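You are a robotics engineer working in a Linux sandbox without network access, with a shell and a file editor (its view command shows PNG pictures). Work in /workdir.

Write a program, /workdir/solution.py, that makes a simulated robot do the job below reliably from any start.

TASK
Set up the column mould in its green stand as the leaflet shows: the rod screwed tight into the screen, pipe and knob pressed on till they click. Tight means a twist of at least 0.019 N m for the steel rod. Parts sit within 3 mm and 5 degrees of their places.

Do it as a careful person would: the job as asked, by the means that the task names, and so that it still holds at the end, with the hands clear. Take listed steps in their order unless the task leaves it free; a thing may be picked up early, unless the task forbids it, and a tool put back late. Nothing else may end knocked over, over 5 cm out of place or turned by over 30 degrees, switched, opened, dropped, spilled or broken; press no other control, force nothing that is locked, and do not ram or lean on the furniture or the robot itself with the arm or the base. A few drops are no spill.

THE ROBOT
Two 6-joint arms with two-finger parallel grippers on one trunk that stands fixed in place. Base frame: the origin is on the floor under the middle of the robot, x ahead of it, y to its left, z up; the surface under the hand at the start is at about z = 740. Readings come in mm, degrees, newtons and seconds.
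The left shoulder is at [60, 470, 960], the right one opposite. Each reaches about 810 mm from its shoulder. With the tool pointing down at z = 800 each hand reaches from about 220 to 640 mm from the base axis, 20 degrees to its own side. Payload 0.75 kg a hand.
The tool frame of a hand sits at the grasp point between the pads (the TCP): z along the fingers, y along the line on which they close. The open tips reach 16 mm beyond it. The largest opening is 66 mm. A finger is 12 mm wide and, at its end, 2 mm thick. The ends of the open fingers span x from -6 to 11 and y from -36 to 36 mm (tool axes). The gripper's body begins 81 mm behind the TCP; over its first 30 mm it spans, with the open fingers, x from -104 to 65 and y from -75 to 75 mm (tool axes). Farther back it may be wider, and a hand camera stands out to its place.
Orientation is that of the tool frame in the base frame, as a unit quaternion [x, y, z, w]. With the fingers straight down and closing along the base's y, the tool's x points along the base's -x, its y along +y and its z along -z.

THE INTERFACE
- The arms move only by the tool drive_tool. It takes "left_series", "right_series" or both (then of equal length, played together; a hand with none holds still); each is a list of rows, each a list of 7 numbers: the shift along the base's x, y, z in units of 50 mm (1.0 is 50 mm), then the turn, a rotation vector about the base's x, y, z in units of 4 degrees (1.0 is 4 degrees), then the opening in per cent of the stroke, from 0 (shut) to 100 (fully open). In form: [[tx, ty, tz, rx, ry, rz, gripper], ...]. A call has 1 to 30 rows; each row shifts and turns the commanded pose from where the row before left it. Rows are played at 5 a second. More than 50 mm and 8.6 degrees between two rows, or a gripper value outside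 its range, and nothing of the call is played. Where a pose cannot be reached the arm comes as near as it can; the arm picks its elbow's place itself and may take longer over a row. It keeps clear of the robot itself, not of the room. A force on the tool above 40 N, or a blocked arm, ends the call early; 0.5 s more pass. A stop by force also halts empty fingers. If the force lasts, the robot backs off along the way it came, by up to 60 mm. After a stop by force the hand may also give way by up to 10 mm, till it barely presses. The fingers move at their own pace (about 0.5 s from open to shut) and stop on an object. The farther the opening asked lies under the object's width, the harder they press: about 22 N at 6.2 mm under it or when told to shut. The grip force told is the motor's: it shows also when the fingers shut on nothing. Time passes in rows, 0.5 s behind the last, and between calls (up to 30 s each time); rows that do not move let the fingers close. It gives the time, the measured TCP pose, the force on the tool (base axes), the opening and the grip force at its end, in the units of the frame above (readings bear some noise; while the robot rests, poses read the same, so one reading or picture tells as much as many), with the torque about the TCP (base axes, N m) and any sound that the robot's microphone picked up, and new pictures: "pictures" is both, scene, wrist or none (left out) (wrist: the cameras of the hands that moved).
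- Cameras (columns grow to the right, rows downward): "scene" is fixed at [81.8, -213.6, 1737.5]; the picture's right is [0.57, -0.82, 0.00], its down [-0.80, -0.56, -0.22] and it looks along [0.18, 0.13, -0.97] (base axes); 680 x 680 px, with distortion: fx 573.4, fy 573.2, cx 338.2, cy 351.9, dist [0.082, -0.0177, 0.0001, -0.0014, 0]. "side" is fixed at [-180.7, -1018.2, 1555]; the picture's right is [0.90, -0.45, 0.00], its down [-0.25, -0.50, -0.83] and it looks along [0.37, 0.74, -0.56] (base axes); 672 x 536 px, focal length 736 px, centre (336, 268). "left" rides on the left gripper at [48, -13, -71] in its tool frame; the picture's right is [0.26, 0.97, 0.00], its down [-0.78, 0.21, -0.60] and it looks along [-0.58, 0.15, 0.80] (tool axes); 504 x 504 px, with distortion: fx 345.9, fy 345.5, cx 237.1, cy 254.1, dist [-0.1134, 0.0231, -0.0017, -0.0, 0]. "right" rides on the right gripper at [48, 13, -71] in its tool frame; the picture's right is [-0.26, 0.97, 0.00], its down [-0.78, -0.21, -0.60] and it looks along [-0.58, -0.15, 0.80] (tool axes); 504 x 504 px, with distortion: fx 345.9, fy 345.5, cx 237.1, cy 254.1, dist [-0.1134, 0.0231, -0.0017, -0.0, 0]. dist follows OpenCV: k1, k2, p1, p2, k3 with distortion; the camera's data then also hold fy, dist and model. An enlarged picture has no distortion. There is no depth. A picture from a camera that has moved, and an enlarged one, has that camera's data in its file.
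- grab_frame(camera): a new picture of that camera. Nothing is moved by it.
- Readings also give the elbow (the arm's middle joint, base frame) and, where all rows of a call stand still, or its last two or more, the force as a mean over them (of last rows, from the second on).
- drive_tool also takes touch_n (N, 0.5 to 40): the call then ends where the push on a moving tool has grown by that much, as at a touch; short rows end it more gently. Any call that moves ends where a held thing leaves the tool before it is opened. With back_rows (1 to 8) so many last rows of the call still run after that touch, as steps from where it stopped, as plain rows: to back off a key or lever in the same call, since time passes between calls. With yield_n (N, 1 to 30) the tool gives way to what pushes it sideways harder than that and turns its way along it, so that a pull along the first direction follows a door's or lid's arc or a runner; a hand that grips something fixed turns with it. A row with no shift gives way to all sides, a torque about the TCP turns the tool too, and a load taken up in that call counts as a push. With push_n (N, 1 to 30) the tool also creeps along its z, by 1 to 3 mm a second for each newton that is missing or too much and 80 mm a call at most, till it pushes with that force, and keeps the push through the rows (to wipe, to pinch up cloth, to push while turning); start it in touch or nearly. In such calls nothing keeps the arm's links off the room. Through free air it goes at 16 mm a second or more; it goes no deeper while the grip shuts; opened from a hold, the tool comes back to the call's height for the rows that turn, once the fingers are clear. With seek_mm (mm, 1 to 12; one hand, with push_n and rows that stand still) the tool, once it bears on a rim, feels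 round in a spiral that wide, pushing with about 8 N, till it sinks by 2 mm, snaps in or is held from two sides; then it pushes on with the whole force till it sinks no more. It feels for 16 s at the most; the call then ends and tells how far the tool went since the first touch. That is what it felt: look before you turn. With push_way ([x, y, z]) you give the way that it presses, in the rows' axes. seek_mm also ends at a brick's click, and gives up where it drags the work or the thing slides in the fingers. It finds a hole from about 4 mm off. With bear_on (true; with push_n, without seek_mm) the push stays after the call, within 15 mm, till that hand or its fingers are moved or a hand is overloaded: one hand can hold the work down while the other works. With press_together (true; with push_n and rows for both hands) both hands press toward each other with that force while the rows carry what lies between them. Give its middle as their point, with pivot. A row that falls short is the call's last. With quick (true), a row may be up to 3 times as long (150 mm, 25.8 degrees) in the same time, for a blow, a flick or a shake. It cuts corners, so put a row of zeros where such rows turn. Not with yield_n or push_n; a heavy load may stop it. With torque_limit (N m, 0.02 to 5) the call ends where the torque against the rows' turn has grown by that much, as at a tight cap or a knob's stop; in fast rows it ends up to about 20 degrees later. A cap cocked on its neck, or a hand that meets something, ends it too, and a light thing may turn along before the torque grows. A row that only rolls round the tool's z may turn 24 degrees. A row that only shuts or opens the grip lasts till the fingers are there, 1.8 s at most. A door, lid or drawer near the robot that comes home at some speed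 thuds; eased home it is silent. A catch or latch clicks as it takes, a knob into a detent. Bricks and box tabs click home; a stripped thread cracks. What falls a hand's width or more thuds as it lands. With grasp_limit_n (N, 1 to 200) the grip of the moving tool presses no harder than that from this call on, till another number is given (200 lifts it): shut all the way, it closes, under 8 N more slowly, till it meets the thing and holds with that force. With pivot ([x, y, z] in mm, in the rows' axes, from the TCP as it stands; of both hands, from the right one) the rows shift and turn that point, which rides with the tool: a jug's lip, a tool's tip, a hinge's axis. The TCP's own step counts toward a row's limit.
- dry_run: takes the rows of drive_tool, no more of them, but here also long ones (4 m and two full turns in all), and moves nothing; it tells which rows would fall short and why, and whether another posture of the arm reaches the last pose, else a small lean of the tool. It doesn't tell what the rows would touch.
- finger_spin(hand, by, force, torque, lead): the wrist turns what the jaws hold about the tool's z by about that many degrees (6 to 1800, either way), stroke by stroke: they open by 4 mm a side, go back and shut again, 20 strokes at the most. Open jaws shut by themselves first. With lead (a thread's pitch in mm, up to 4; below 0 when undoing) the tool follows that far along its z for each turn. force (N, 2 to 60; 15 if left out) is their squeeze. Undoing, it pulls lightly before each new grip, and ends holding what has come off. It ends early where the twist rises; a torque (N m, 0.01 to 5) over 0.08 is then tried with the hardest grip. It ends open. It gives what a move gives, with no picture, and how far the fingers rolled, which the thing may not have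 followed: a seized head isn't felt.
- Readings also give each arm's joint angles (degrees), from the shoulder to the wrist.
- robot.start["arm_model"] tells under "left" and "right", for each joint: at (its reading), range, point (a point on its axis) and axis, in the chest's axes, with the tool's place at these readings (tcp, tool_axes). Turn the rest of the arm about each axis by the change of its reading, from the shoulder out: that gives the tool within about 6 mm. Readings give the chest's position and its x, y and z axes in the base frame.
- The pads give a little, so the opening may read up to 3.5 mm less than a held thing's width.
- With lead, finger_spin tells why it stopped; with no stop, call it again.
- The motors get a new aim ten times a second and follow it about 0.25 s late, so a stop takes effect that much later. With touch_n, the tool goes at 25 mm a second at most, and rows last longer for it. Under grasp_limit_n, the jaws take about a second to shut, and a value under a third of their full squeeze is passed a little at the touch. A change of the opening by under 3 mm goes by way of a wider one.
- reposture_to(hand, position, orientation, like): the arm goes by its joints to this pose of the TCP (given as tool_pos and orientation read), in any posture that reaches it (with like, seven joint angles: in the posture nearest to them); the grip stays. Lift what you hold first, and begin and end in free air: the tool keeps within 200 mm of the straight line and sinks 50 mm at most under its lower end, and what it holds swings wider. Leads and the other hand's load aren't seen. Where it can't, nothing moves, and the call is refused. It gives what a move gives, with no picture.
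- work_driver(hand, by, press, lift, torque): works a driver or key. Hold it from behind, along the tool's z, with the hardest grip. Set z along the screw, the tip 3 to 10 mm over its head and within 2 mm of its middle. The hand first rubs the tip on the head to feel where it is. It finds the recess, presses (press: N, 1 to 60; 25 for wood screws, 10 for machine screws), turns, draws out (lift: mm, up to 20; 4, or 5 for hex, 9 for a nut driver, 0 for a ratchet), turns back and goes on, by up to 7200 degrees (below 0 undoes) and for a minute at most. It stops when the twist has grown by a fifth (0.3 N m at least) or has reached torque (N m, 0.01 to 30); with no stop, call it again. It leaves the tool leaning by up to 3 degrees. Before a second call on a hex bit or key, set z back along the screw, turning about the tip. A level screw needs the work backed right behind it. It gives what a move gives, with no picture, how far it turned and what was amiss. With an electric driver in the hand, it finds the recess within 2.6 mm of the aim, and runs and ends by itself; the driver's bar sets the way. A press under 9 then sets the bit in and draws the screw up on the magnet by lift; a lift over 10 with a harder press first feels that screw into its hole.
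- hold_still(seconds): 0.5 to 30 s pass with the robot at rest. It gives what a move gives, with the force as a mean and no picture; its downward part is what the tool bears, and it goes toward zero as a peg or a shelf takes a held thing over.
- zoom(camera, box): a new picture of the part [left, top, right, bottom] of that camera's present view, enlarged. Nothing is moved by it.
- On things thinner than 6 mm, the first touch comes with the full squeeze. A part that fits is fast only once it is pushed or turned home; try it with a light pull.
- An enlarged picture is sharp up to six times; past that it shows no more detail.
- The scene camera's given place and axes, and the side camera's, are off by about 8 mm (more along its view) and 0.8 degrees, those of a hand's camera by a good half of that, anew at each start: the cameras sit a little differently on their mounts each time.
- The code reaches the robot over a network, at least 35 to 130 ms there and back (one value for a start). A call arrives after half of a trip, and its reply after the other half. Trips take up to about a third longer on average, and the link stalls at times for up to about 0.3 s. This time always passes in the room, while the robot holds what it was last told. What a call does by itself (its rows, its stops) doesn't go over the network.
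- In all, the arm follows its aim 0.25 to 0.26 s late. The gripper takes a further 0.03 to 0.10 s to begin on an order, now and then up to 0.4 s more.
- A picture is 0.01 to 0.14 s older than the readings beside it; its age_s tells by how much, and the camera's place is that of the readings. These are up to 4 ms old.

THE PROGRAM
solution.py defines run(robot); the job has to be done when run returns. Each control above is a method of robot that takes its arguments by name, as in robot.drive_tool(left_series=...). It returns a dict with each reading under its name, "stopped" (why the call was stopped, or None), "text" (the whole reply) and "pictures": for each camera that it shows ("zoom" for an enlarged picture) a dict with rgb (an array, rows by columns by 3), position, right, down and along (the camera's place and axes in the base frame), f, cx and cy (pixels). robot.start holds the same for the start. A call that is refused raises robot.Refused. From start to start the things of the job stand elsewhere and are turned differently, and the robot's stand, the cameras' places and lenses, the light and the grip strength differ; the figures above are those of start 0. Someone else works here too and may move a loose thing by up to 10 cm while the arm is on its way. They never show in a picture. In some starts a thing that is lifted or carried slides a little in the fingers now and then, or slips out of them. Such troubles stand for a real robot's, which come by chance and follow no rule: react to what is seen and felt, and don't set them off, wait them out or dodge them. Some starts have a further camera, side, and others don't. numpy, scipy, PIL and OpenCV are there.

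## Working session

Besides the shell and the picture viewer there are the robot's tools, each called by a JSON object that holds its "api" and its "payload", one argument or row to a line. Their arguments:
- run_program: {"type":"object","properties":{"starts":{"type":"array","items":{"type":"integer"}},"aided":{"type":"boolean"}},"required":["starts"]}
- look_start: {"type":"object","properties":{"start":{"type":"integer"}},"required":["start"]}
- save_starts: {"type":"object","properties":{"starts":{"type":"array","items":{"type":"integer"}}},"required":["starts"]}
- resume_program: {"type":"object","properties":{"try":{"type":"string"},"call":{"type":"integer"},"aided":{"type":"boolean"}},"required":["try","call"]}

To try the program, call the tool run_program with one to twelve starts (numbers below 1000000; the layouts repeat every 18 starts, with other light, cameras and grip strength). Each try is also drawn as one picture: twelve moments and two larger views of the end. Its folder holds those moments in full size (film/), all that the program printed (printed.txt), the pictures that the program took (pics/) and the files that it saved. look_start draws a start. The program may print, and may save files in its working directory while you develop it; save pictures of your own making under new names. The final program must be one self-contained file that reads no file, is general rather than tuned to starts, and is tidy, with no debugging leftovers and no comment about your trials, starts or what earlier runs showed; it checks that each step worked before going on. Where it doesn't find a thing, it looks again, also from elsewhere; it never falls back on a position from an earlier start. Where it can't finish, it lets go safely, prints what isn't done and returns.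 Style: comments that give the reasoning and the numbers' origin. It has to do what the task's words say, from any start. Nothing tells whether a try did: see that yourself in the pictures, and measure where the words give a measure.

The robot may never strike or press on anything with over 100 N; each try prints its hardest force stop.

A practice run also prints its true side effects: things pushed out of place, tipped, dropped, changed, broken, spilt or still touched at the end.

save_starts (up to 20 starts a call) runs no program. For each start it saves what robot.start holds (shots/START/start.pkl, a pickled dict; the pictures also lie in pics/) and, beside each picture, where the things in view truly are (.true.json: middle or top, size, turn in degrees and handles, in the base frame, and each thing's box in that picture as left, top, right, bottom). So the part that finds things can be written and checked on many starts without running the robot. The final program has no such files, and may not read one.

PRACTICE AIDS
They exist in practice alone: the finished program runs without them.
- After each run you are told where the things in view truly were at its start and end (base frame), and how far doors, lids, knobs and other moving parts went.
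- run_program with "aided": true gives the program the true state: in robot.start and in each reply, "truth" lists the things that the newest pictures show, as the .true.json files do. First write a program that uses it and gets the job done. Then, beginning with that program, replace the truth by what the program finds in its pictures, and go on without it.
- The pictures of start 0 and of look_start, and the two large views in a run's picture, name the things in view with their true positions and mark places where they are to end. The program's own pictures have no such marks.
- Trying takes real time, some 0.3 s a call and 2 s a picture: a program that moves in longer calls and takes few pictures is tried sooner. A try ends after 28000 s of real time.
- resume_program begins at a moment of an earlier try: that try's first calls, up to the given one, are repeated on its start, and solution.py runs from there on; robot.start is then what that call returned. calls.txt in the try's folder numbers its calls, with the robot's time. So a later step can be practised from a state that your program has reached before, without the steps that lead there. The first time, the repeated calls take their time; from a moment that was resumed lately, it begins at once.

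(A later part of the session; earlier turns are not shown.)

```bash
cd /workdir; cat src/b_vision.py
```

```text
# ---------------------------------------------------------------- pictures

class View:
    """A picture with its camera's model."""

    def __init__(self, picture):
        self.rgb = np.ascontiguousarray(picture["rgb"], np.uint8)
        self.pos = np.array(picture["position"], float)
        self.axes = Rotation.from_matrix([picture[k] for k in ("right", "down", "along")]).as_matrix()
        self.f = np.array([picture["f"], picture.get("fy", picture["f"])], float)
        self.centre = np.array([picture["cx"], picture["cy"]]) - 0.5
        self.dist = np.array(picture.get("dist", np.zeros(5)), float)
        self.size = np.array(self.rgb.shape[1::-1])
        self.smooth = cv2.GaussianBlur(self.rgb.astype(np.float32), (0, 0), 0.7)
        self.blind = np.zeros(self.rgb.shape[:2], np.uint8)

    def project(self, points):
        local = (np.asarray(points, float) - self.pos) @ self.axes.T
        depth = np.maximum(local[..., 2], 1.0)
        x, y = local[..., 0] / depth, local[..., 1] / depth
        k1, k2, p1, p2, k3 = self.dist
        r2 = np.minimum(x * x + y * y, 2.0)  # the lens model only holds within the picture
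        k = 1 + r2 * (k1 + r2 * (k2 + r2 * k3))
        bent = [x * k + 2 * p1 * x * y + p2 * (r2 + 2 * x * x), y * k + p1 * (r2 + 2 * y * y) + 2 * p2 * x * y]
        return np.stack(bent, -1) * self.f + self.centre

    def ray(self, pixels):
        flat = (np.asarray(pixels, float) - self.centre) / self.f
        straight = cv2.undistortPoints(flat.reshape(-1, 1, 2), np.eye(3), self.dist).reshape(flat.shape)
        return unit(np.concatenate([straight, np.ones(flat.shape[:-1] + (1,))], -1) @ self.axes)

    def on_level(self, pixels, z):
        ray = self.ray(pixels)
        return self.pos + ray * (z - self.pos[2]) / np.minimum(ray[..., 2:], -0.01)

    def scale(self, point):
        """Pixels to the millimetre at a point."""
        return self.f[0] / max((point - self.pos) @ self.axes[2], 20.0)

    def sample(self, image, pixels):
        at = np.rint(np.clip(pixels, 0, self.size - 1)).astype(int)
        return image[at[..., 1], at[..., 0]]

    def shows(self, pixels):
        inside = ((pixels > 3) & (pixels < self.size - 4)).all(-1)
        return inside & (self.sample(self.blind, pixels) == 0)

    def normals(self, points, tangents):
        """Where edge points lie in the picture, and the edges' normals there."""
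        pixels = self.project(points)
        return pixels, unit(self.project(points + 0.1 * tangents) - pixels)[:, ::-1] * [1, -1]

    def effects(self, points, tangents, motions):
        """How far (px) each motion takes each edge point across its edge."""
        pixels, normals = self.normals(points, tangents)
        return np.stack([((self.project(points + 1e-3 * m) - pixels) * normals).sum(1) * 1e3 for m in motions], 1)

    def edges_along(self, pixels, normals, reach):
        """Along each normal: how far off (px) the clearest colour steps lie, and how clear (0 to 1)."""
        steps = np.arange(-reach - 3.5, reach + 3.51, 0.5)
        line = 0
        for aside in (-2, 0, 2):
            start = pixels + aside * normals[:, ::-1] * [1, -1]
            at = (start[:, None] + steps[:, None] * normals[:, None]).astype(np.float32)
            line = line + cv2.remap(self.smooth, at[..., 0], at[..., 1], cv2.INTER_CUBIC,
                                    borderMode=cv2.BORDER_REPLICATE) / 3
        slope = norm(line[:, 2:] - line[:, :-2])
        before, here, after = slope[:, 5:-7], slope[:, 6:-6], slope[:, 7:-5]
        # An edge stands out from the slope 3 px away, a shadow does not; grain reaches 2 grey levels.
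        rise = np.maximum(here - np.minimum(slope[:, :-12], slope[:, 12:]) - 2, 0) * (here >= after) * (here > before)
        vertex = np.clip(0.25 * (before - after) / np.minimum(before - 2 * here + after, -1e-6), -0.25, 0.25)
        best = np.argsort(-rise, 1)[:, :2 + reach // 4]
        return np.take_along_axis(steps[7:-7] + vertex, best, 1), np.take_along_axis(rise / (rise + 4), best, 1)

    def likely_shifts(self, points, tangents, slack, depth_slack, count=3):
        """The shifts, within the slack (mm), that best lay a set of edge points on edges."""
        middle = points.mean(0)
        scale, sight = self.scale(middle), unit(middle - self.pos)
        pixels, normals = self.normals(points, tangents)
        step = max(1.5, slack * scale / 16)
        soft = cv2.GaussianBlur(np.sqrt(self.smooth), (0, 0), 0.8 * step)  # the root lifts dark edges
        du, dv = (cv2.Sobel(soft, -1, *order) * step for order in ((1, 0), (0, 1)))
        side = np.arange(-np.ceil(slack * scale / step), slack * scale / step + 1) * step / scale
        across = np.stack(np.meshgrid(side, side), -1).reshape(-1, 2) @ self.axes[:2]
        growth = norm(self.project(points + sight) - pixels).mean()
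        layers = int(min(6, np.ceil(depth_slack * growth / step)))
        shifts = np.vstack([across + d * sight for d in np.linspace(-depth_slack, depth_slack, 2 * layers + 1)])
        at = self.project(points + shifts[:, None])
        du, dv = self.sample(du, at), self.sample(dv, at)
        normals = normals.astype(np.float32)
        over = norm(du * normals[:, :1] + dv * normals[:, 1:])
        along = norm(du * normals[:, 1:] - dv * normals[:, :1])
        score = ((over - along) / (over + along + 4) * self.shows(at)).sum(1)
        found = []
        for _ in range(count):
            best = score.argmax()
            found.append(shifts[best])
            score[norm(at[:, ::8] - at[best, ::8]).mean(1) < 2.5 * step] = -np.inf
        return found


def section_edges(section, eye):
    """Edge points of a solid of revolution seen from eye, in its own axes.

    Gives points, tangents and whether each is an outline (one face turned to the eye and one away)
    rather than a crease, which only shows by its shading.
    """
    along = np.roll(section, -1, 0) - section
    way = unit(along)
    around = (np.arange(96) + 0.5) * 2 * np.pi / 96
    far, bearing = np.hypot(*eye[:2]), np.arctan2(eye[1], eye[0])
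    facing = (way[:, 1:] * (far * np.cos(around - bearing) - section[:, :1])
              - way[:, :1] * (eye[2] - section[:, 1:])) > 0
    rows = []
    for i, (r, h) in enumerate(section):
        bend = np.degrees(np.arctan2(way[i - 1, 0] * way[i, 1] - way[i - 1, 1] * way[i, 0], way[i - 1] @ way[i]))
        outline = (facing[i] != facing[i - 1]) & (bend > 0)
        keep = (outline | (facing[i] & facing[i - 1] & (abs(bend) > 35))) & (r > 0)
        c, s = np.cos(around[keep]), np.sin(around[keep])
        rows.append(np.c_[r * c, r * s, h + 0 * c, -s, c, 0 * c, outline[keep]])
        if way[i, 1] > 0.1 and norm(along[i]) > 3:
            graze = (r + way[i, 0] / way[i, 1] * (eye[2] - h)) / max(far, 1e-6)
            count = int(norm(along[i]))
            rs, hs = (section[i] + (np.arange(count)[:, None] + 0.5) / count * along[i]).T
            for sign in (1, -1) if abs(graze) < 1 else ():
                c, s = np.cos(bearing + sign * np.arccos(graze)), np.sin(bearing + sign * np.arccos(graze))
                rest = np.tile([way[i, 0] * c, way[i, 0] * s, way[i, 1], 1], (count, 1))
                rows.append(np.c_[rs * c, rs * s, hs, rest])
    rows = np.vstack(rows)
    return rows[:, :3], rows[:, 3:6], rows[:, 6] > 0


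def hides(body, eye, points):
    """Which of the points the body hides from the eye."""
    axes = basis(body.axis)
    p = (points - body.foot) @ axes.T
    length, d = norm(eye - points), unit(eye - points) @ axes.T
    hit = np.zeros(len(p), bool)
    for section in SECTIONS[body.name]:
        for (r0, h0), (r1, h1) in zip(section, np.roll(section, -1, 0)):
            if h0 == h1:
                t = (h0 - p[:, 2]) / (d[:, 2] + 1e-12)
                r = norm(p[:, :2] + t[:, None] * d[:, :2])
                hit |= (t > 0.6) & (t < length) & ((r - r0) * (r - r1) < 0)
            elif max(r0, r1) > 0:
                k = (r1 - r0) / (h1 - h0)
                r = r0 + k * (p[:, 2] - h0)
                a = (d[:, :2] ** 2).sum(1) - (k * d[:, 2]) ** 2 + 1e-12
                b = (p[:, :2] * d[:, :2]).sum(1) - k * d[:, 2] * r
                square = b * b - a * ((p[:, :2] ** 2).sum(1) - r * r)
                for sign in (1, -1):
                    t = (sign * np.sqrt(np.maximum(square, 0)) - b) / a
                    h = p[:, 2] + t * d[:, 2]
                    hit |= (square > 1e-3) & (t > 0.6) & (t < length) & ((h - h0) * (h - h1) < 0)
    return hit


def visible_edges(view, body, others):
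    axes = basis(body.axis)
    eye = axes @ (view.pos - body.foot)
    points, tangents, outline = map(np.concatenate, zip(*(section_edges(s, eye) for s in SECTIONS[body.name])))
    # The screen's boss is a hexagon: good for hiding things, but not round.
    keep = (body.name != "screen") | (np.abs(norm(points[:, :2]) - 7.9) > 0.1)
    points, tangents = points @ axes + body.foot, tangents @ axes
    pixels = view.project(points)
    keep &= view.shows(pixels)
    # One point for each 4 px of edge, so that near and far count by their size in the picture.
    keep[1:] &= np.diff(np.cumsum(norm(np.diff(pixels, axis=0))) // 4, prepend=-1) > 0
    for solid in (body, *others):
        keep[keep] = ~hides(solid, view.pos, points[keep])
    return points[keep], tangents[keep], outline[keep]


def edge_step(view, points, tangents, weights, motions, reach, trust, expected):
    """The amounts of some motions that best lay edge points on the picture's edges within reach (px).

    trust (1 / spread) and expected tell what is known of the amounts beforehand. Rims have several
    edges side by side, so robust least squares start from many guesses. Also gives each point's match.
    """
    offsets, clear = view.edges_along(*view.normals(points, tangents), reach)
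    effect, prior = view.effects(points, tangents, motions), np.diag(trust ** 2)
    weights = weights * min(1, 50 / weights.sum())  # neighbouring points err together
    scatter = np.linalg.cholesky(np.linalg.inv(effect.T @ effect / len(points) / (reach / 4) ** 2 + prior))
    steps = np.random.default_rng(0).normal(size=(1 + 5 * (reach - 2), len(trust))) @ scatter.T
    steps[0] = 0
    for spread in np.geomspace(max(reach / 3, 1), 0.8, 7):
        miss = offsets - (steps @ effect.T)[..., None]
        match = clear / (1 + (miss / spread) ** 2)
        aims, match = offsets[np.arange(len(points)), match.argmax(2)], match.max(2)
        weighted = effect.T * (weights * match ** 2)[:, None]
        steps = np.linalg.solve(weighted @ effect + prior, weighted @ aims[..., None] + (prior @ expected)[:, None])[..., 0]
    best = np.argmax(match @ weights - norm((steps - expected) * trust) ** 2)
    return steps[best], match[best]


def first_guesses(view, guess, others, pivot, slack, height, tilt):
    """Yields the guess, upright and then tilted each way, shifted to where it meets most edges."""
    u, v, _ = basis(guess.axis)
    for way in (0 * u, u, -u, v, -v) if tilt > 1 else (0 * u,):
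        body = guess.turned(tilt * way, guess.at(pivot))
        points, tangents, outline = visible_edges(view, body, others)
        some = np.flatnonzero(outline)[::max(1, outline.sum() // 70)]
        if len(some):
            yield from map(body.moved, view.likely_shifts(points[some], tangents[some], slack, height))


def fit(view, guess, others=(), slack=4.0, height=None, tilt=3.0):
    """Fits a part's edges to a picture. Gives the body and the share of its outline that matched.

    slack and height (mm) and tilt (degrees) say how far off the guess may be; others may hide it.
    """
    height = slack if height is None else height
    trust = 1 / np.array([slack, slack, height, tilt, tilt])
    points, _, outline = visible_edges(view, guess, others)
    least = max(12, outline.sum() / 2)  # a pose that hides most of the outline would match too easily
    if outline.sum() < least:
        return guess, 0.0
    pivot = guess.offset(points[outline].mean(0))[1]
    best, best_score, best_share = guess, 0, 0.0
    for count, body in enumerate(first_guesses(view, guess, others, pivot, slack, height, tilt), 1):
        for reach in (14, 8, 4, 2):
            points, tangents, outline = visible_edges(view, body, others)
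            if outline.sum() < least:
                break
            axes, middle, weights = basis(body.axis), body.at(pivot), np.where(outline, 1.0, 0.2)
            back = np.r_[axes @ (guess.at(pivot) - middle), axes[:2] @ np.degrees(np.cross(body.axis, guess.axis))]
            step, match = edge_step(view, points, tangents, weights, body.motions(points, pivot), reach, trust, back)
            body = body.turned(step[3:] @ axes[:2], middle).moved(step[:3] @ axes)
        else:
            score = np.average(match, weights=weights) - 0.01 * norm(back * trust) ** 2
            if score > best_score:
                best, best_score, best_share = body, score, np.mean(match[outline] > 0.15)
        if count % 3 == 0 and best_share > 0.95 - 0.015 * count:
            break
    return best, best_share


def doubt(view, body, others):
    """The variance (square mm) that a fit would leave in the place of the body's top.

    Errors of neighbouring edge points go together, so each is taken to be as bad as 2 px.
    """
    points, tangents, outline = visible_edges(view, body, others)
    effect = view.effects(points, tangents, body.motions(points, HEIGHT[body.name]))[outline] / 2
    return np.trace(np.linalg.inv(effect.T @ effect + np.diag([0.02, 0.02, 0.02, 0.3, 0.3]))[:3, :3])
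```

```bash
cd /workdir; cat src/c_arm.py src/d_find.py
```

```text
# ---------------------------------------------------------------- the arms

# A hand camera's nominal place and axes in the right tool's frame (the left is its mirror image).
CAMERA_PLACE = np.array([48.05, 12.83, -70.83])
CAMERA_AXES = np.array([[-0.2562, 0.9666, 0.0004], [-0.7758, -0.2054, -0.5966], [-0.5766, -0.1531, 0.8026]])
# The three straight edges that outline a finger in that camera: (x, distance outward from the pad, z).
FINGER_EDGES = np.array([[(8.40, 3.42, 14), (17.51, 21.83, -30)],
                         [(-0.5, 0, 16.42), (6.5, 0, 16.66)],
                         [(-2.74, 0.22, 14), (-21.96, 5.52, -40)]])
# A box round a finger, likewise: corners at the tip, then at the root.
FINGER_HULL = np.array([[(8, 0, 16.6), (8, 2.5, 16.6), (-2, 2.5, 16.6), (-2, 0, 16.6)],
                        [(23.7, 7.5, -60), (23.7, 34.4, -60), (-29, 34.4, -60), (-29, 7.5, -60)]])
# Balls (x, y, z, radius) round a finger, and round the rail, camera, camera housing and motor.
FINGER_BALLS = np.array([(3, 3, 8, 8), (2, 10, -20, 17), (0, 17, -55, 26.0)])
HAND_BALLS = np.array([(0, 50, -108, 30), (0, -50, -108, 30), (48, 13, -76, 20), (-76, 0, -108, 32),
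                       (-35, 0, -112, 30), (0, 0, -112, 34), (0, 0, -150, 42.0)])
STROKE = 66.0
LINK, HAND = 303.0, 200.0  # upper arm or forearm, and wrist to TCP, from the arm model
JOINTS = [0, 1, 3, 4, 5, 6]  # the third of the seven readings is a dummy
SHOULDER = 1
# Measured by creeping each joint to and fro: how far (degrees) its aim must lead it before
# friction gives way, and its motor's torque (N m) for each degree of lead.
PLAY = np.array([0.13, 1.0, 0.22, 0.1, 0.14, 0.12])
STIFFNESS = np.array([4.0, 2.3, 10.0, 1.2, 2.8, 0.6])


class Arm:
    """One arm with its camera.

    The hand truly lies some millimetres and degrees from where it is read. So whatever it works on
    is measured with its own camera, and its tilt is corrected by things that stand upright.
    """

    def __init__(self, robot, side):
        self.robot, self.side = robot, side
        start = robot.start
        model, chest = start["arm_model"][side], np.array(start["chest position"])
        self.zero = np.array(model["at"])[JOINTS]
        self.limits = np.array(model["range"])[JOINTS]
        self.pivots = np.array(model["point"])[JOINTS] + chest
        self.hinges = unit(np.array(model["axis"])[JOINTS])
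        self.zero_pos = np.array(model["tcp"]) + chest
        self.zero_rot = Rotation.from_matrix(np.transpose(model["tool_axes"])).as_matrix()
        self.shoulder = self.pivots[SHOULDER]
        self.aim = np.zeros(6)  # the commanded pose, as joint angles
        self.skew = np.eye(3)   # turns the tool's axes as read into the true ones
        self.clicked = False
        self.read(start)
        self.rebase(self.q)
        self.load = None        # the held part, in the tool frame
        self.grip = STROKE
        self.sign = 1 if side == "right" else -1
        mirror = np.diag([1, self.sign, 1])
        self.camera_place = mirror @ CAMERA_PLACE
        self.camera_axes = np.diag([self.sign, 1, 1]) @ Rotation.from_matrix(CAMERA_AXES).as_matrix() @ mirror

    def read(self, reply):
        self.reply = reply
        self.pos = np.array(reply[self.side + "_tool_pos"], float)
        self.rot = self.skew @ Rotation.from_quat(reply[self.side + "_orientation"]).as_matrix()
        self.clicked |= bool(re.search("heard.*(snap|click)", reply["text"]))
        self.width = reply[self.side + "_width"]
        self.q = self.solve(self.pos, self.rot, np.array(reply[self.side + "_joint angles"])[JOINTS])
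        # The force reading stands for the first three motors' torques (as if it acted at the wrist),
        # the torque reading for the last three. That tells how far each motor's aim leads its joint.
        jacobian = self.jacobian([0, 0, -HAND])
        self.lead = -np.r_[reply[self.side + "_ft_force"] @ np.degrees(jacobian[:3, :3]) / 1000,
                           reply[self.side + "_torque"] @ self.skew.T @ jacobian[3:, 3:]] / STIFFNESS
        self.sag = self.aim - self.q - self.lead

    def rebase(self, aim):
        """Corrects the record of the commanded pose."""
        self.aim, self.sag = aim, self.sag + aim - self.aim

    def forward(self, q):
        """Tool position, axes and Jacobian (mm and degrees for each degree) at joint angles q."""
        rot, shift, hinges, pivots = np.eye(3), np.zeros(3), [], []
        for hinge, pivot, step in zip(self.hinges, self.pivots, turn(self.hinges * (q - self.zero)[:, None])):
            hinges.append(rot @ hinge)
            pivots.append(rot @ pivot + shift)
            shift = shift + rot @ (pivot - step @ pivot)
            rot = rot @ step
        pos = rot @ self.zero_pos + shift
        jacobian = np.c_[np.radians(np.cross(hinges, pos - np.array(pivots))), hinges @ self.skew.T].T
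        return pos, self.skew @ rot @ self.zero_rot, jacobian

    def jacobian(self, point):
        """The present Jacobian of a point that rides with the tool."""
        jacobian = self.forward(self.q)[2]
        jacobian[:3] += np.radians(np.cross(jacobian[3:].T, self.rot @ point)).T
        return jacobian

    def push(self):
        """The least force (N) with which the tool presses down: the shoulder's, less its friction."""
        return 1000 * (STIFFNESS * (self.lead - PLAY))[SHOULDER] / norm((self.pos - self.shoulder)[:2])

    def solve(self, pos, rot, q):
        for _ in range(30):
            p, r, jacobian = self.forward(q)
            error = np.r_[pos - p, turn_of(rot @ r.T)]
            if np.abs(error).max() < 0.005:
                break
            step = np.linalg.solve(jacobian.T @ jacobian + 1e-3 * np.eye(6), jacobian.T @ error)
            q = q + step * min(1, 15 / np.abs(step).max())
        return q

    def drive(self, aims):
        """Plays a list of joint aims as rows; a leap is split so as to keep within a row's limits."""
        rows = []
        pos, rot, _ = self.forward(self.aim)
        for aim in aims:
            p, r, _ = self.forward(aim)
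            shift, spin = p - pos, self.skew.T @ turn_of(r @ rot.T)
            count = int(max(norm(shift) / 48, norm(spin) / 8.4)) + 1
            row = [*(shift / 50 / count), *(spin / 4 / count), np.clip(100 * self.grip / STROKE, 0, 100)]
            rows += [[float(v) for v in row]] * count
            pos, rot = p, r
        self.aim = aims[-1]
        for i in range(0, len(rows), 30):
            self.read(self.robot.drive_tool(**{self.side + "_series": rows[i:i + 30]}))
            if self.reply["stopped"]:
                self.rebase(self.q)
                raise Trouble(self.reply["stopped"])

    def follow(self, poses, pace=25.0):
        """Goes straight from pose to pose at pace mm a row, each joint's aim leading it by its play."""
        q, lead, aims = self.q, self.lead, []
        for (start, start_rot), (pos, rot) in zip([(self.pos, self.rot)] + poses, poses):
            shift, spin = pos - start, turn_of(rot @ start_rot.T)
            count = int(max(norm(shift) / pace, norm(spin) / 7)) + 1
            for share in np.arange(1, count + 1) / count:
                last, q = q, self.solve(start + share * shift, turn(share * spin) @ start_rot, q)
                lead = np.clip(lead + 4 * PLAY * (q - last), -PLAY, PLAY)
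                aims.append(q + self.sag + lead)
        self.drive(aims + aims[-1:])

    def move(self, pos, rot=None, pace=25.0):
        self.follow([(pos, self.rot if rot is None else rot)], pace)

    def links(self, pos, rot):
        """Where elbow and wrist are at a tool pose."""
        wrist = pos - HAND * rot[:, 2]
        way, span = unit(wrist - self.shoulder), norm(wrist - self.shoulder)
        rise = np.sqrt(max(LINK ** 2 - span ** 2 / 4, 0))
        return (self.shoulder + wrist) / 2 + rise * unit(UP - way * way[2]), wrist

    def strain(self, pos, rot):
        """0 for an easy pose, 1 for an awkward one; it soars toward a straight elbow or wrist."""
        elbow, wrist = self.links(pos, rot)
        span, forearm = norm(wrist - self.shoulder), unit(wrist - elbow)
        bend = np.degrees(np.arcsin(-rot[:, 2] @ unit(UP - forearm * forearm[2])))
        return max(span - 470, 0) ** 2 / 80 ** 2 + max(span - 580, 0) + max(25 - bend, 0) ** 3 / 10 ** 3

    def balls(self, pos, rot, width):
        """Balls (x, y, z, radius) that cover hand, forearm and load at a tool pose."""
        fingers = FINGER_BALLS + [0, width / 2, 0, 0]
        balls = [HAND_BALLS * [1, self.sign, 1, 1], fingers, fingers * [1, -1, 1, 1]]
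        if self.load:
            radius, height = RADIUS[self.load.name], HEIGHT[self.load.name]
            balls += [[*self.load.at(h), radius] for h in np.arange(min(radius, height) * 0.7, height, 20)]
        balls = np.vstack(balls)
        balls[:, :3] = balls[:, :3] @ rot.T + pos
        return np.vstack([balls, np.c_[np.linspace(*self.links(pos, rot), 7), np.full(7, 45)]])

    def nudge(self, held, line, down=0.0, press=0.0, roll=0.0):
        """One small step that steers a body (tool frame) toward another's axis by the readings.

        It also goes down (mm), presses harder (N) and rolls clockwise (degrees). Each call scatters
        by some 0.4 mm and tilts come late and by jumps, so only a share of the error is taken out.
        """
        body = self.from_tool(held)
        foot = body.foot - 0.5 * line.offset(body.foot)[0] - down * line.axis
        rot = turn(-roll * line.axis) @ turn(0.25 * turn_of(swing(body.axis, line.axis))) @ self.rot
        step = self.solve(foot - rot @ held.foot, rot, self.q) - self.q
        step[:3] -= (press * np.degrees(line.axis @ self.jacobian(held.foot)[:3]) / 1000 / STIFFNESS)[:3]
        self.drive(list(self.aim + np.linspace(0, step, 2 + int(abs(roll) / 8))[1:]))

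    def feed(self, held, line, height, force=3.0, step=2.0):
        """Lowers a body (tool frame) along another's axis; gives its last height over that one's foot.

        It ends at the height asked, at a click, or pressing with that force (N). Only a steady
        descent keeps the joints' friction on one side, so all exact placing is done this way.
        """
        now, gone = line.offset(self.from_tool(held).foot)[1], step * (self.push() < 1)
        self.clicked = False
        for _ in range(90):
            if now < height + 0.5 or self.clicked or (self.push() > force and gone < 0.25 * step):
                break
            # What the tool fell short by in the last step is asked for as force: 0.5 N a mm.
            ahead = min(step, now - height)
            gone = min(gone, ahead)
            self.nudge(held, line, gone, press=0.5 * (ahead - gone) * (self.push() < force))
            last, now = now, line.offset(self.from_tool(held).foot)[1]
            gone = np.clip(0.4 * gone + 0.6 * (last - now), 0, step)
        return now

    def roll_to(self, degrees):
        """Turns the last joint alone."""
        aim = np.r_[self.aim[:5], degrees]
        self.drive(list(np.linspace(self.aim, aim, 2 + int(abs(degrees - self.aim[5]) / 8.3))[1:]))

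    def true_roll(self):
        """Makes the tool roll without wobble.

        The commanded pose is never told, and the record of it is a degree or so askew. In the tool's
        frame that error stays the same all the way round, while the sag averages out.
        """
        for way in (1, -1):
            errors = []
            for degrees in (-135, -45, 45, 135):
                self.roll_to(way * degrees)
                pos, rot, _ = self.forward(self.aim)
                errors.append(turn_of(rot.T @ self.rot))
            self.rebase(self.solve(pos, rot @ turn(np.mean(errors, 0)), self.aim))

    def set_grip(self, width):
        self.grip = width
        self.drive([self.aim] * 3)

    def to_tool(self, body):
        return body.moved(-self.rot.T @ self.pos, self.rot.T)

    def from_tool(self, body):
        return body.moved(self.pos, self.rot)

    def upright(self, rot):
        """The tool axes nearest to rot at which the load is upright."""
        return swing(rot @ self.load.axis, UP) @ rot

    def holding_at(self, point, rot):
        """The pose, near the axes rot, at which the load stands upright on a point."""
        rot = self.upright(rot)
        return point - rot @ self.load.foot, rot

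    def level_by(self, body):
        """Corrects the tool's tilt by a part that is known to stand upright; gives that part anew."""
        seen, fix = self.to_tool(body), swing(body.axis, UP)
        self.skew, self.rot = fix @ self.skew, fix @ self.rot
        return self.from_tool(seen)

    def view(self, picture, pose=None):
        """A hand picture with its calibrated place at a tool pose, blind where the fingers are."""
        view, (pos, rot) = View(picture), pose or (self.pos, self.rot)
        view.pos, view.axes = pos + rot @ self.camera_place, self.camera_axes @ rot.T
        for side in (1, -1):
            slices = (np.linspace(*FINGER_HULL, 8) + [0, self.width / 2, 0]) * [1, side, 1]
            pixels = np.clip(view.project(slices @ rot.T + pos), -2e4, 2e4).astype(np.int32)
            for i in range(7):
                cv2.fillConvexPoly(view.blind, cv2.convexHull(pixels[i:i + 2].reshape(-1, 2)), 1)
        view.blind = cv2.dilate(view.blind, np.ones((2 * int(view.f[0] / 85) + 1,) * 2, np.uint8))
        return view

    def look(self):
        self.picture = self.robot.grab_frame(camera=self.side)["pictures"][self.side]
        return self.view(self.picture)

    def look_closely(self, *bodies):
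        """An enlarged picture that frames these parts."""
        wide = self.view(self.picture)
        points = np.vstack([b.surface(margin=6) for b in bodies])
        pixels = np.clip(wide.project(points), 0, wide.size)
        half = np.clip(np.ptp(pixels, axis=0).max() / 2, wide.size[0] / 12, wide.size[0] / 2)
        middle = np.clip((pixels.min(0) + pixels.max(0)) / 2, half, wide.size - half)
        box = [int(v) for v in (*(middle - half), *(middle + half))]
        return self.view(self.robot.zoom(camera=self.side, box=box)["pictures"]["zoom"])

    def calibrate(self):
        """Finds how the camera sits on its mount from the outlines of the open fingers."""
        view = self.look()
        view.pos, view.axes, view.blind[:] = self.camera_place, self.camera_axes, 0
        lines = [(edge + [0, self.width / 2, 0]) * [1, side, 1] for edge in FINGER_EDGES for side in (1, -1)]
        points = np.vstack([np.linspace(a, b, 20) for a, b in lines])
        tangents = np.repeat([unit(b - a) for a, b in lines], 20, 0)
        seen = view.shows(view.project(points))
        view.pos = view.pos - view.likely_shifts(points[seen], tangents[seen], 11, 16, count=1)[0]
        twist = np.zeros(3)
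        for reach in (10, 6, 3, 2, 2):
            seen = view.shows(view.project(points))
            motions = [*np.eye(3), *(np.radians(np.cross(a, points - view.pos)) for a in np.eye(3))]
            step, match = edge_step(view, points, tangents, seen, motions, reach,
                                    np.repeat([0.02, 0.7], 3), np.r_[0, 0, 0, -twist])
            twist += step[3:]
            view.pos, view.axes = view.pos - step[:3], view.axes @ turn(step[3:])
        if np.mean(match[seen] > 0.15) < 0.75:
            return False
        self.camera_place, self.camera_axes = view.pos, view.axes
        return True



# ---------------------------------------------------------------- finding things by colour

# Hue (degrees), how far it may stray, and least saturation, all relative to the grey of the table.
PAINTS = {"stand": (151, 25, 0.15), "screen": (32, 13, 0.55), "guide": (207, 20, 0.3),
          "collar": (53, 9, 0.6), "knob": (3, 14, 0.4), "holder": (39, 9, 0.28)}
# Half the width of what is sure to have that colour, and of all of it: the holder's foot is square.
FOOTPRINT = {name: (0.9 * r, r) for name, r in RADIUS.items()} | {"holder": (40, 64)}


def grid(low, high, step):
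    """Points on the table."""
    x, y = np.meshgrid(*(np.arange(a, b, step) for a, b in zip(low[:2], high[:2])), indexing="ij")
    return np.stack([x, y, np.full(x.shape, TABLE)], -1)


AREA_STEP = 5
AREA = grid((170, -600), (800, 600), AREA_STEP)  # all that the hands can reach in front of the robot
MIDDLE = grid((330, -300), (520, 300), 10)       # where most of what shows is sure to be table


class Colours:
    """A picture's colours relative to the table's, which takes out exposure and colour cast."""

    def __init__(self, view, table):
        self.view = view
        logs, pixels = np.log(view.smooth + 8), view.project(table.reshape(-1, 3))
        seen = view.shows(pixels)
        logs -= np.median(view.sample(logs, pixels[seen] if seen.any() else pixels), 0)
        red, yellow = logs @ [1, -0.5, -0.5], logs @ [0, 0.866, -0.866]
        self.light, self.saturation = logs.mean(-1), np.hypot(red, yellow)
        self.hue = np.degrees(np.arctan2(yellow, red))

    def spot(self, name, places):
        """Of these places, the one where the part's colour is best ringed by bare table, and how well."""
        view, places = self.view, places.reshape(-1, 1, 3)
        ring = np.array([level(a) for a in range(0, 360, 15)])
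        # The outline runs round the foot on the near side and round the top on the far side.
        rise = np.clip(0.5 + 2 * unit((places - view.pos) * [1, 1, 0])[:, 0] @ ring.T, 0, 1)[..., None]
        top = UP * (10 if name in ("stand", "holder", "screen") else HEIGHT[name])
        inner, outer = FOOTPRINT[name]
        on = view.project(places + inner * ring + top)
        off = view.project(np.hstack([places + (outer + gap) * ring + rise * top for gap in (10, 18)]))

        light = view.sample(self.light, off)
        ground = np.clip(np.median(light, 1, keepdims=True), -0.5, 0.3)
        bare = (np.abs(light - ground + 0.07) < 0.27) & (view.sample(self.saturation, off) < 0.15)
        spread = np.ones((2 * int(2.5 * view.scale(places.mean((0, 1))) + 0.8) + 1,) * 2, np.uint8)
        if name in PAINTS:
            hue, stray, saturation = PAINTS[name]
            mask = (np.abs((self.hue - hue + 180) % 360 - 180) < stray) & (self.saturation > saturation)
            painted = view.sample(cv2.dilate(mask.astype(np.uint8), spread), on)
        else:
            contrast = {"cup": -0.6, "pipe": 0.4}[name]
            extreme = view.sample(cv2.dilate(np.where(self.saturation < 0.2, self.light / contrast, -9), spread), on)
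            painted = extreme - ground / contrast > 1

        def share(good, pixels):
            seen = view.shows(pixels)
            return (good * seen).sum(1) / np.maximum(seen.sum(1), 0.6 * seen.shape[1])

        score = share(painted, on) ** 3 * share(bare, off) ** 1.5
        found = []
        while len(found) < 4 and score.max() > 0.2:
            away = norm(places[:, 0] - places[score.argmax(), 0])
            plateau = (score >= 0.9 * score.max()) & (away < 25)
            found.append((Body(name, places[plateau, 0].mean(0), UP), score.max()))
            score[away < outer + 20] = 0
        return found

    def find(self, name):
        """The part's rough place anywhere in the area, or None."""
        found, least = None, 0.4
        for body, score in self.spot(name, AREA):
            if name not in PAINTS:  # there is much else that is black or white, so the shape must match too
                body, share = fit(self.view, body, slack=8, height=3, tilt=0.5)
                score *= 1.8 * share ** 2
            if score > least:
                found, least = body, score
        return found

    def room(self, things):
        """For each point of the area: how far (mm) it is to what is neither table nor one of the things."""
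        view = self.view
        free = ((np.abs(self.light + 0.05) < 0.4) & (self.saturation < 0.15)).astype(np.uint8)
        for body in things:
            outline = body.surface(margin=FOOTPRINT[body.name][1] - RADIUS[body.name] + 15)
            cv2.fillConvexPoly(free, cv2.convexHull(view.project(outline).astype(np.int32)), 1)
        pixels = view.project(AREA)
        free = cv2.medianBlur(view.sample(free, pixels) * view.shows(pixels), 3)
        return cv2.distanceTransform(np.pad(free, 1), cv2.DIST_L2, 5)[1:-1, 1:-1] * AREA_STEP
```

```bash
cd /workdir; cat src/e_work.py
```

```text
# ---------------------------------------------------------------- handling

PINCH = np.array([3.0, 0.0, 11.0])       # where the pads bear, in the tool frame
OVERVIEW = np.array([-22.0, 0.0, 90.0])  # likewise a point that the camera sees with room all round
# For each part: the height over its foot at which it is pinched, and its width there.
GRIPS = {"stand": (21, 8), "cup": (18, 58.6), "screen": (15, 14), "rod": (155, 8), "pipe": (97, 52),
         "guide": (11, 58.6), "collar": (32, 59), "knob": (14, 28)}
# How far the hand may lean: beyond 50 degrees its camera meets the table. With the screen the
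# fingers must fit in the cup, and with the pipe the palm must pass by the rod.
LEANS = dict.fromkeys(GRIPS, range(0, 51, 5)) | {"screen": range(0, 31, 5), "rod": range(0, 21, 5),
                                                 "pipe": range(25, 51, 5)}
GOOD_MATCH = 0.62  # least share of a fitted outline that must lie on edges


def opening(name):
    return min(STROKE, GRIPS[name][1] + 26)


def measure(view, guess, others=(), **freedom):
    body, share = fit(view, guess, others, **freedom)
    if share < GOOD_MATCH:
        raise Trouble(f"the {guess.name} is not seen where it should be")
    return body


class Bench:
    """Both arms, and a rough map of what stands on the table."""

    def __init__(self, robot):
        self.robot = robot
        self.arms = self.left, self.right = Arm(robot, "left"), Arm(robot, "right")
        self.things = {}
        self.built = ["stand"]
        self.bias = np.zeros(3)  # what the scene camera's places are off by
        self.room = None

    # ---- the map

    def park(self, bearing=0):
        """Takes both hands to the sides, from where they hide nothing from the scene camera."""
        for arm in self.arms:
            pos = arm.shoulder + 260 * level(arm.sign * bearing) + 80 * UP
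            if norm(arm.pos - pos) > 30:
                self.travel(arm, pos, downward(arm.sign * bearing))

    def survey(self, wanted):
        """Renews the map. If the wanted thing does not show, the hands move and look too."""
        wanted = "holder" if wanted == "rod" else wanted
        for bearing in (0, 45, -30):
            self.park(bearing)
            scene = Colours(View(self.robot.grab_frame(camera="scene")["pictures"]["scene"]), MIDDLE)
            seen = {name: body for name in ["holder", *ORDER]
                    if name not in ["rod", *self.built[1:]] and (body := scene.find(name))}
            self.things |= {name: body.moved(self.bias) for name, body in seen.items()}
            self.room = scene.room(seen.values())
            for arm in self.arms:
                if wanted not in seen and (body := Colours(arm.look(), MIDDLE).find(wanted)):
                    self.things[wanted] = seen[wanted] = body
            if "holder" in seen and "rod" not in self.built:
                self.things["rod"] = Body("rod", self.things["holder"].at(16), UP)
            if wanted in seen:
                return
        raise Trouble(f"the {wanted} is not to be found")

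    def mould(self):
        return Body("mould to " + self.built[-1], self.things["stand"].foot, UP)

    def parts(self, mould):
        return {name: Body(name, mould.at(SEATS[name]), mould.axis) for name in self.built}

    def obstacles(self, but=()):
        """Upright cylinders (x, y, radius, top)."""
        rows = [(0, 0, 0, 0)]
        steps = {"stand": [(70, 12), (40, 24)], "holder": [(64, 16), (18, 48)]}
        for name, body in (self.things | (self.parts(self.mould()) if "stand" in self.things else {})).items():
            if name not in but:
                rows += [(*body.foot[:2], radius, body.foot[2] + height)
                         for radius, height in steps.get(name, [(RADIUS[name], HEIGHT[name])])]
        return np.array(rows)

    # ---- moving about

    def crowding(self, arm, pos, rot, width, obstacles):
        """0 where a pose leaves 35 mm of room, 1 at about 20 mm (the map's error), then soaring."""
        balls = arm.balls(pos, rot, width)[:, None]
        aside = norm(balls[..., :2] - obstacles[:, :2]) - obstacles[:, 2]
        gap = np.hypot(np.maximum(aside, 0), np.maximum(balls[..., 2] - obstacles[:, 3], 0)) - balls[..., 3]
        return (max(35 - gap.min(), 0) / 15) ** 4

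    def stance(self, arm, body, lean, rise, but=()):
        """The cost and tool axes of the best yaw for pinching a part and rising with it."""
        radial, obstacles, options = heading(body.foot - arm.shoulder), self.obstacles([body.name, *but]), []
        for yaw in range(-105, 106, 15):
            rot = downward(radial + yaw, lean)
            pos = body.at(GRIPS[body.name][0]) - rot @ PINCH
            cost = arm.strain(pos, rot) + 0.5 * arm.strain(pos + UP * rise, rot) + (yaw / 120) ** 2 + (lean / 40) ** 2
            cost += self.crowding(arm, pos, rot, opening(body.name), obstacles)
            cost += self.crowding(arm, body.at(HEIGHT[body.name]) - rot @ OVERVIEW, rot, STROKE, obstacles)
            options.append((cost, rot))
        return min(options, key=lambda option: option[0])

    def plan(self, start, goal, rise, but=(), arms=None):
        """The cost, arm and tool axes at both ends of the best way to carry a part."""
        options = []
        for arm in arms or self.arms:
            for lean in LEANS[start.name]:
                there, back = self.stance(arm, start, lean, 50), self.stance(arm, goal, lean, rise, but)
                options.append((there[0] + back[0], arm, there[1], back[1]))
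        return min(options, key=lambda option: option[0])

    def travel(self, arm, pos, rot):
        """Goes to a pose in free air by the lowest and shortest way that is clear."""
        def yaw(p, r):
            radial = heading(p - arm.shoulder)
            return radial + (heading(r[:, 1]) - 90 - radial + 180) % 360 - 180

        spin = UP * (yaw(pos, rot) - yaw(arm.pos, arm.rot))
        rest = turn_of(turn(-spin) @ rot @ arm.rot.T)
        shares = np.linspace(0, 1, 3 + int(max(norm(pos - arm.pos) / 30, norm(spin) / 20)))
        rots = [turn(s * spin) @ turn(s * rest) @ arm.rot for s in shares]
        side, obstacles, options = unit(np.cross(UP, pos - arm.pos)), self.obstacles(), []
        for top in min(pos[2], arm.pos[2]) + np.arange(0, 330, 40):
            for bulge in (0, 70, -70, 140, -140):
                path = []
                for s, r in zip(shares, rots):
                    p = arm.pos + s * (pos - arm.pos) + side * bulge * np.sin(np.pi * s)
                    p[2] = max(p[2], top)
                    wrist = p - HAND * r[:, 2] - arm.shoulder
                    p[:2] -= unit(wrist[:2]) * max(norm(wrist[:2]) - np.sqrt(max(590 ** 2 - wrist[2] ** 2, 0)), 0)
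                    path.append((p, r))
                points = np.array([arm.pos, *(p for p, _ in path), pos])
                cost = norm(np.diff(points, axis=0)).sum() / 300 + np.maximum(200 - points[:, 0], 0).max() / 10
                cost += sum(self.crowding(arm, p, r, arm.width, obstacles) + 0.1 * arm.strain(p, r) for p, r in path)
                options.append((cost, path))
        path = min(options, key=lambda option: option[0])[1]
        # The arm's sag changes with its reach, and is read anew after each leg.
        for end in range((len(path) - 1) % 6 + 1, len(path) + 1, 6):
            arm.follow(path[max(end - 6, 0):end], pace=32)
        arm.move(pos, rot)

    def viewpoint(self, arm, pos, rot, body, others=()):
        """The place near pos from which the camera best sees a body past fingers, load and others.

        The way back to pos adds an error of about 3 % of its length, as the tool's yaw is off too.
        """
        options, obstacles = [], self.obstacles([body.name, *self.built])
        for back in (0, 25, -25, 50, -50, 80, 110):
            for aside in (0, 45, -45):
                p = pos + back * unit(np.cross(UP, rot[:, 1])) + aside * rot[:, 1]
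                hiding = [*others, arm.load.moved(p, rot)] if arm.load else others
                cost = doubt(arm.view(arm.picture, (p, rot)), body, hiding) + (0.03 * norm(p - pos)) ** 2
                options.append((cost + self.crowding(arm, p, rot, arm.width, obstacles) + 0.3 * arm.strain(p, rot), p))
        return min(options, key=lambda option: option[0])[1]

    # ---- looking with a hand

    def sight(self, arm, view, name, others=()):
        """Finds a thing anew round its place on the map, as someone may have moved it by 10 cm."""
        place = self.things[name].foot
        near = grid(place - 130, place + 130, 4)
        guesses = [body for body, _ in Colours(view, near).spot(name, near)]
        if name == "stand":  # a load may hide its colour, but nothing else has its shape
            guesses = [self.mould().moved(body.foot - place) for body in [self.things[name], *guesses]]
        best, least = None, GOOD_MATCH
        for guess in guesses:
            body, share = fit(view, guess, others, slack=20, height=15)
            if share > least:
                best, least = body, share
            if share > 0.8:
                break
        if not best:
            raise Trouble(f"the {name} is not seen near its place")
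        best = arm.level_by(best)
        self.things[name] = Body(name, np.r_[best.foot[:2], TABLE], UP)
        return best

    def overlook(self, arm, body, rot):
        """Takes the open hand to where it has a part in full view."""
        arm.grip = STROKE
        self.travel(arm, body.at(HEIGHT[body.name]) - rot @ OVERVIEW, rot)

    def check_load(self, arm, view):
        """Measures how the load lies in the fingers: it may have slid, or swung about the pinch."""
        name, pinch, best, least = arm.load.name, arm.pos + arm.rot @ PINCH, None, GOOD_MATCH
        if arm.width < GRIPS[name][1] - 6:
            raise Trouble(f"the {name} slipped out of the fingers")
        for degrees in (0, 12, -12):
            body, share = fit(view, arm.from_tool(arm.load).turned(degrees * arm.rot[:, 1], pinch), slack=6)
            if share > least:
                best, least = body, share
            if share > 0.75:
                break
        if not best:
            raise Trouble(f"the {name} is not seen in the fingers")
        arm.load = arm.to_tool(best)

    # ---- taking and leaving

    def pinch(self, arm, body, height, aside=0.0):
        """Feeds the open fingers down to that height on a part, and shuts them."""
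        jaws = Body(body.name, PINCH + [0, aside, 0], arm.rot.T @ body.axis)
        if arm.feed(jaws, body, height, step=4) > height + 4:
            raise Trouble(f"the fingers met something above the {body.name}")
        arm.set_grip(0)
        if abs(arm.width + 1.5 - GRIPS[body.name][1]) > 4.5:  # the pads give by up to 3.5 mm
            raise Trouble(f"the fingers missed the {body.name}")

    def grasp(self, arm, body, rot, others=(), aside=0.0):
        """Comes down on a part that has been sighted, looks again and pinches it."""
        arm.grip = opening(body.name)
        arm.move(body.at(HEIGHT[body.name] + 18) - rot @ (PINCH + [0, aside, 0]), rot, pace=15)
        body = measure(arm.look_closely(body), body, others, slack=8)
        self.pinch(arm, body, GRIPS[body.name][0], aside)
        return body

    def pick(self, arm, name, rot):
        self.overlook(arm, self.things[name], rot)
        view = arm.look()
        if name == "rod":
            others = [self.sight(arm, view, "holder")]
            body = measure(arm.view(arm.picture), Body(name, others[0].at(16), UP), others, slack=8, height=5)
        else:
            others, body = [], self.sight(arm, view, name)
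        arm.load = arm.to_tool(self.grasp(arm, body, rot, others))
        del self.things[name]
        arm.move(arm.pos + UP * (50 if name == "rod" else 25), pace=8)
        self.check_load(arm, arm.look_closely(arm.from_tool(arm.load)))

    def release(self, arm, gap=26):
        """Stops pressing and opens by the gap."""
        arm.move(arm.pos)
        arm.set_grip(min(STROKE, arm.width + gap))
        arm.load = None

    def carry_over(self, arm, name, rot):
        """Brings the load over the stand or the holder, and gives that as the hand sees it."""
        base = self.mould() if name == "stand" else self.things[name]
        pos, rot = arm.holding_at(base.at(HEIGHT[base.name] + 25), rot)
        self.travel(arm, self.viewpoint(arm, pos, rot, base), rot)
        view = arm.look()
        self.check_load(arm, view)
        return self.sight(arm, view, name, [arm.from_tool(arm.load)])

    def put_down(self, arm, dislike=lambda places: 0):
        """Stands the load on a free place nearby, or the rod in its holder."""
        name, lean = arm.load.name, np.degrees(np.arctan2(-arm.load.axis[0], -arm.load.axis[2]))
        if name == "rod":
            rot = self.stance(arm, Body(name, self.things["holder"].at(16), UP), lean, 60)[1]
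            spot = Body(name, self.carry_over(arm, "holder", rot).at(16), UP)
        else:
            places = (AREA + self.bias).reshape(-1, 3)
            gap = np.min([norm(places - b.foot) - FOOTPRINT[b.name][1] for b in self.things.values()], 0)
            cost = (np.maximum(RADIUS[name] + 50 - self.room.ravel(), 0) / 12) ** 2 + dislike(places)
            cost += (np.maximum(RADIUS[name] + 130 - gap, 0) / 60) ** 4
            cost += (np.maximum(np.abs(norm((places - arm.shoulder)[:, :2]) - 400) - 100, 0) / 60) ** 2
            spot = Body(name, places[np.argmin(cost + norm(places - arm.pos) / 200)], UP)
            self.travel(arm, *arm.holding_at(spot.at(25), self.stance(arm, spot, lean, 50)[1]))
            self.check_load(arm, arm.look_closely(arm.from_tool(arm.load)))
        if arm.feed(arm.load, spot, -30, force=2, step=4) > 20:
            raise Trouble(f"the {name} could not be put down")
        self.release(arm)
        self.things[name] = spot
        arm.move(arm.pos + UP * 50, pace=10)
```

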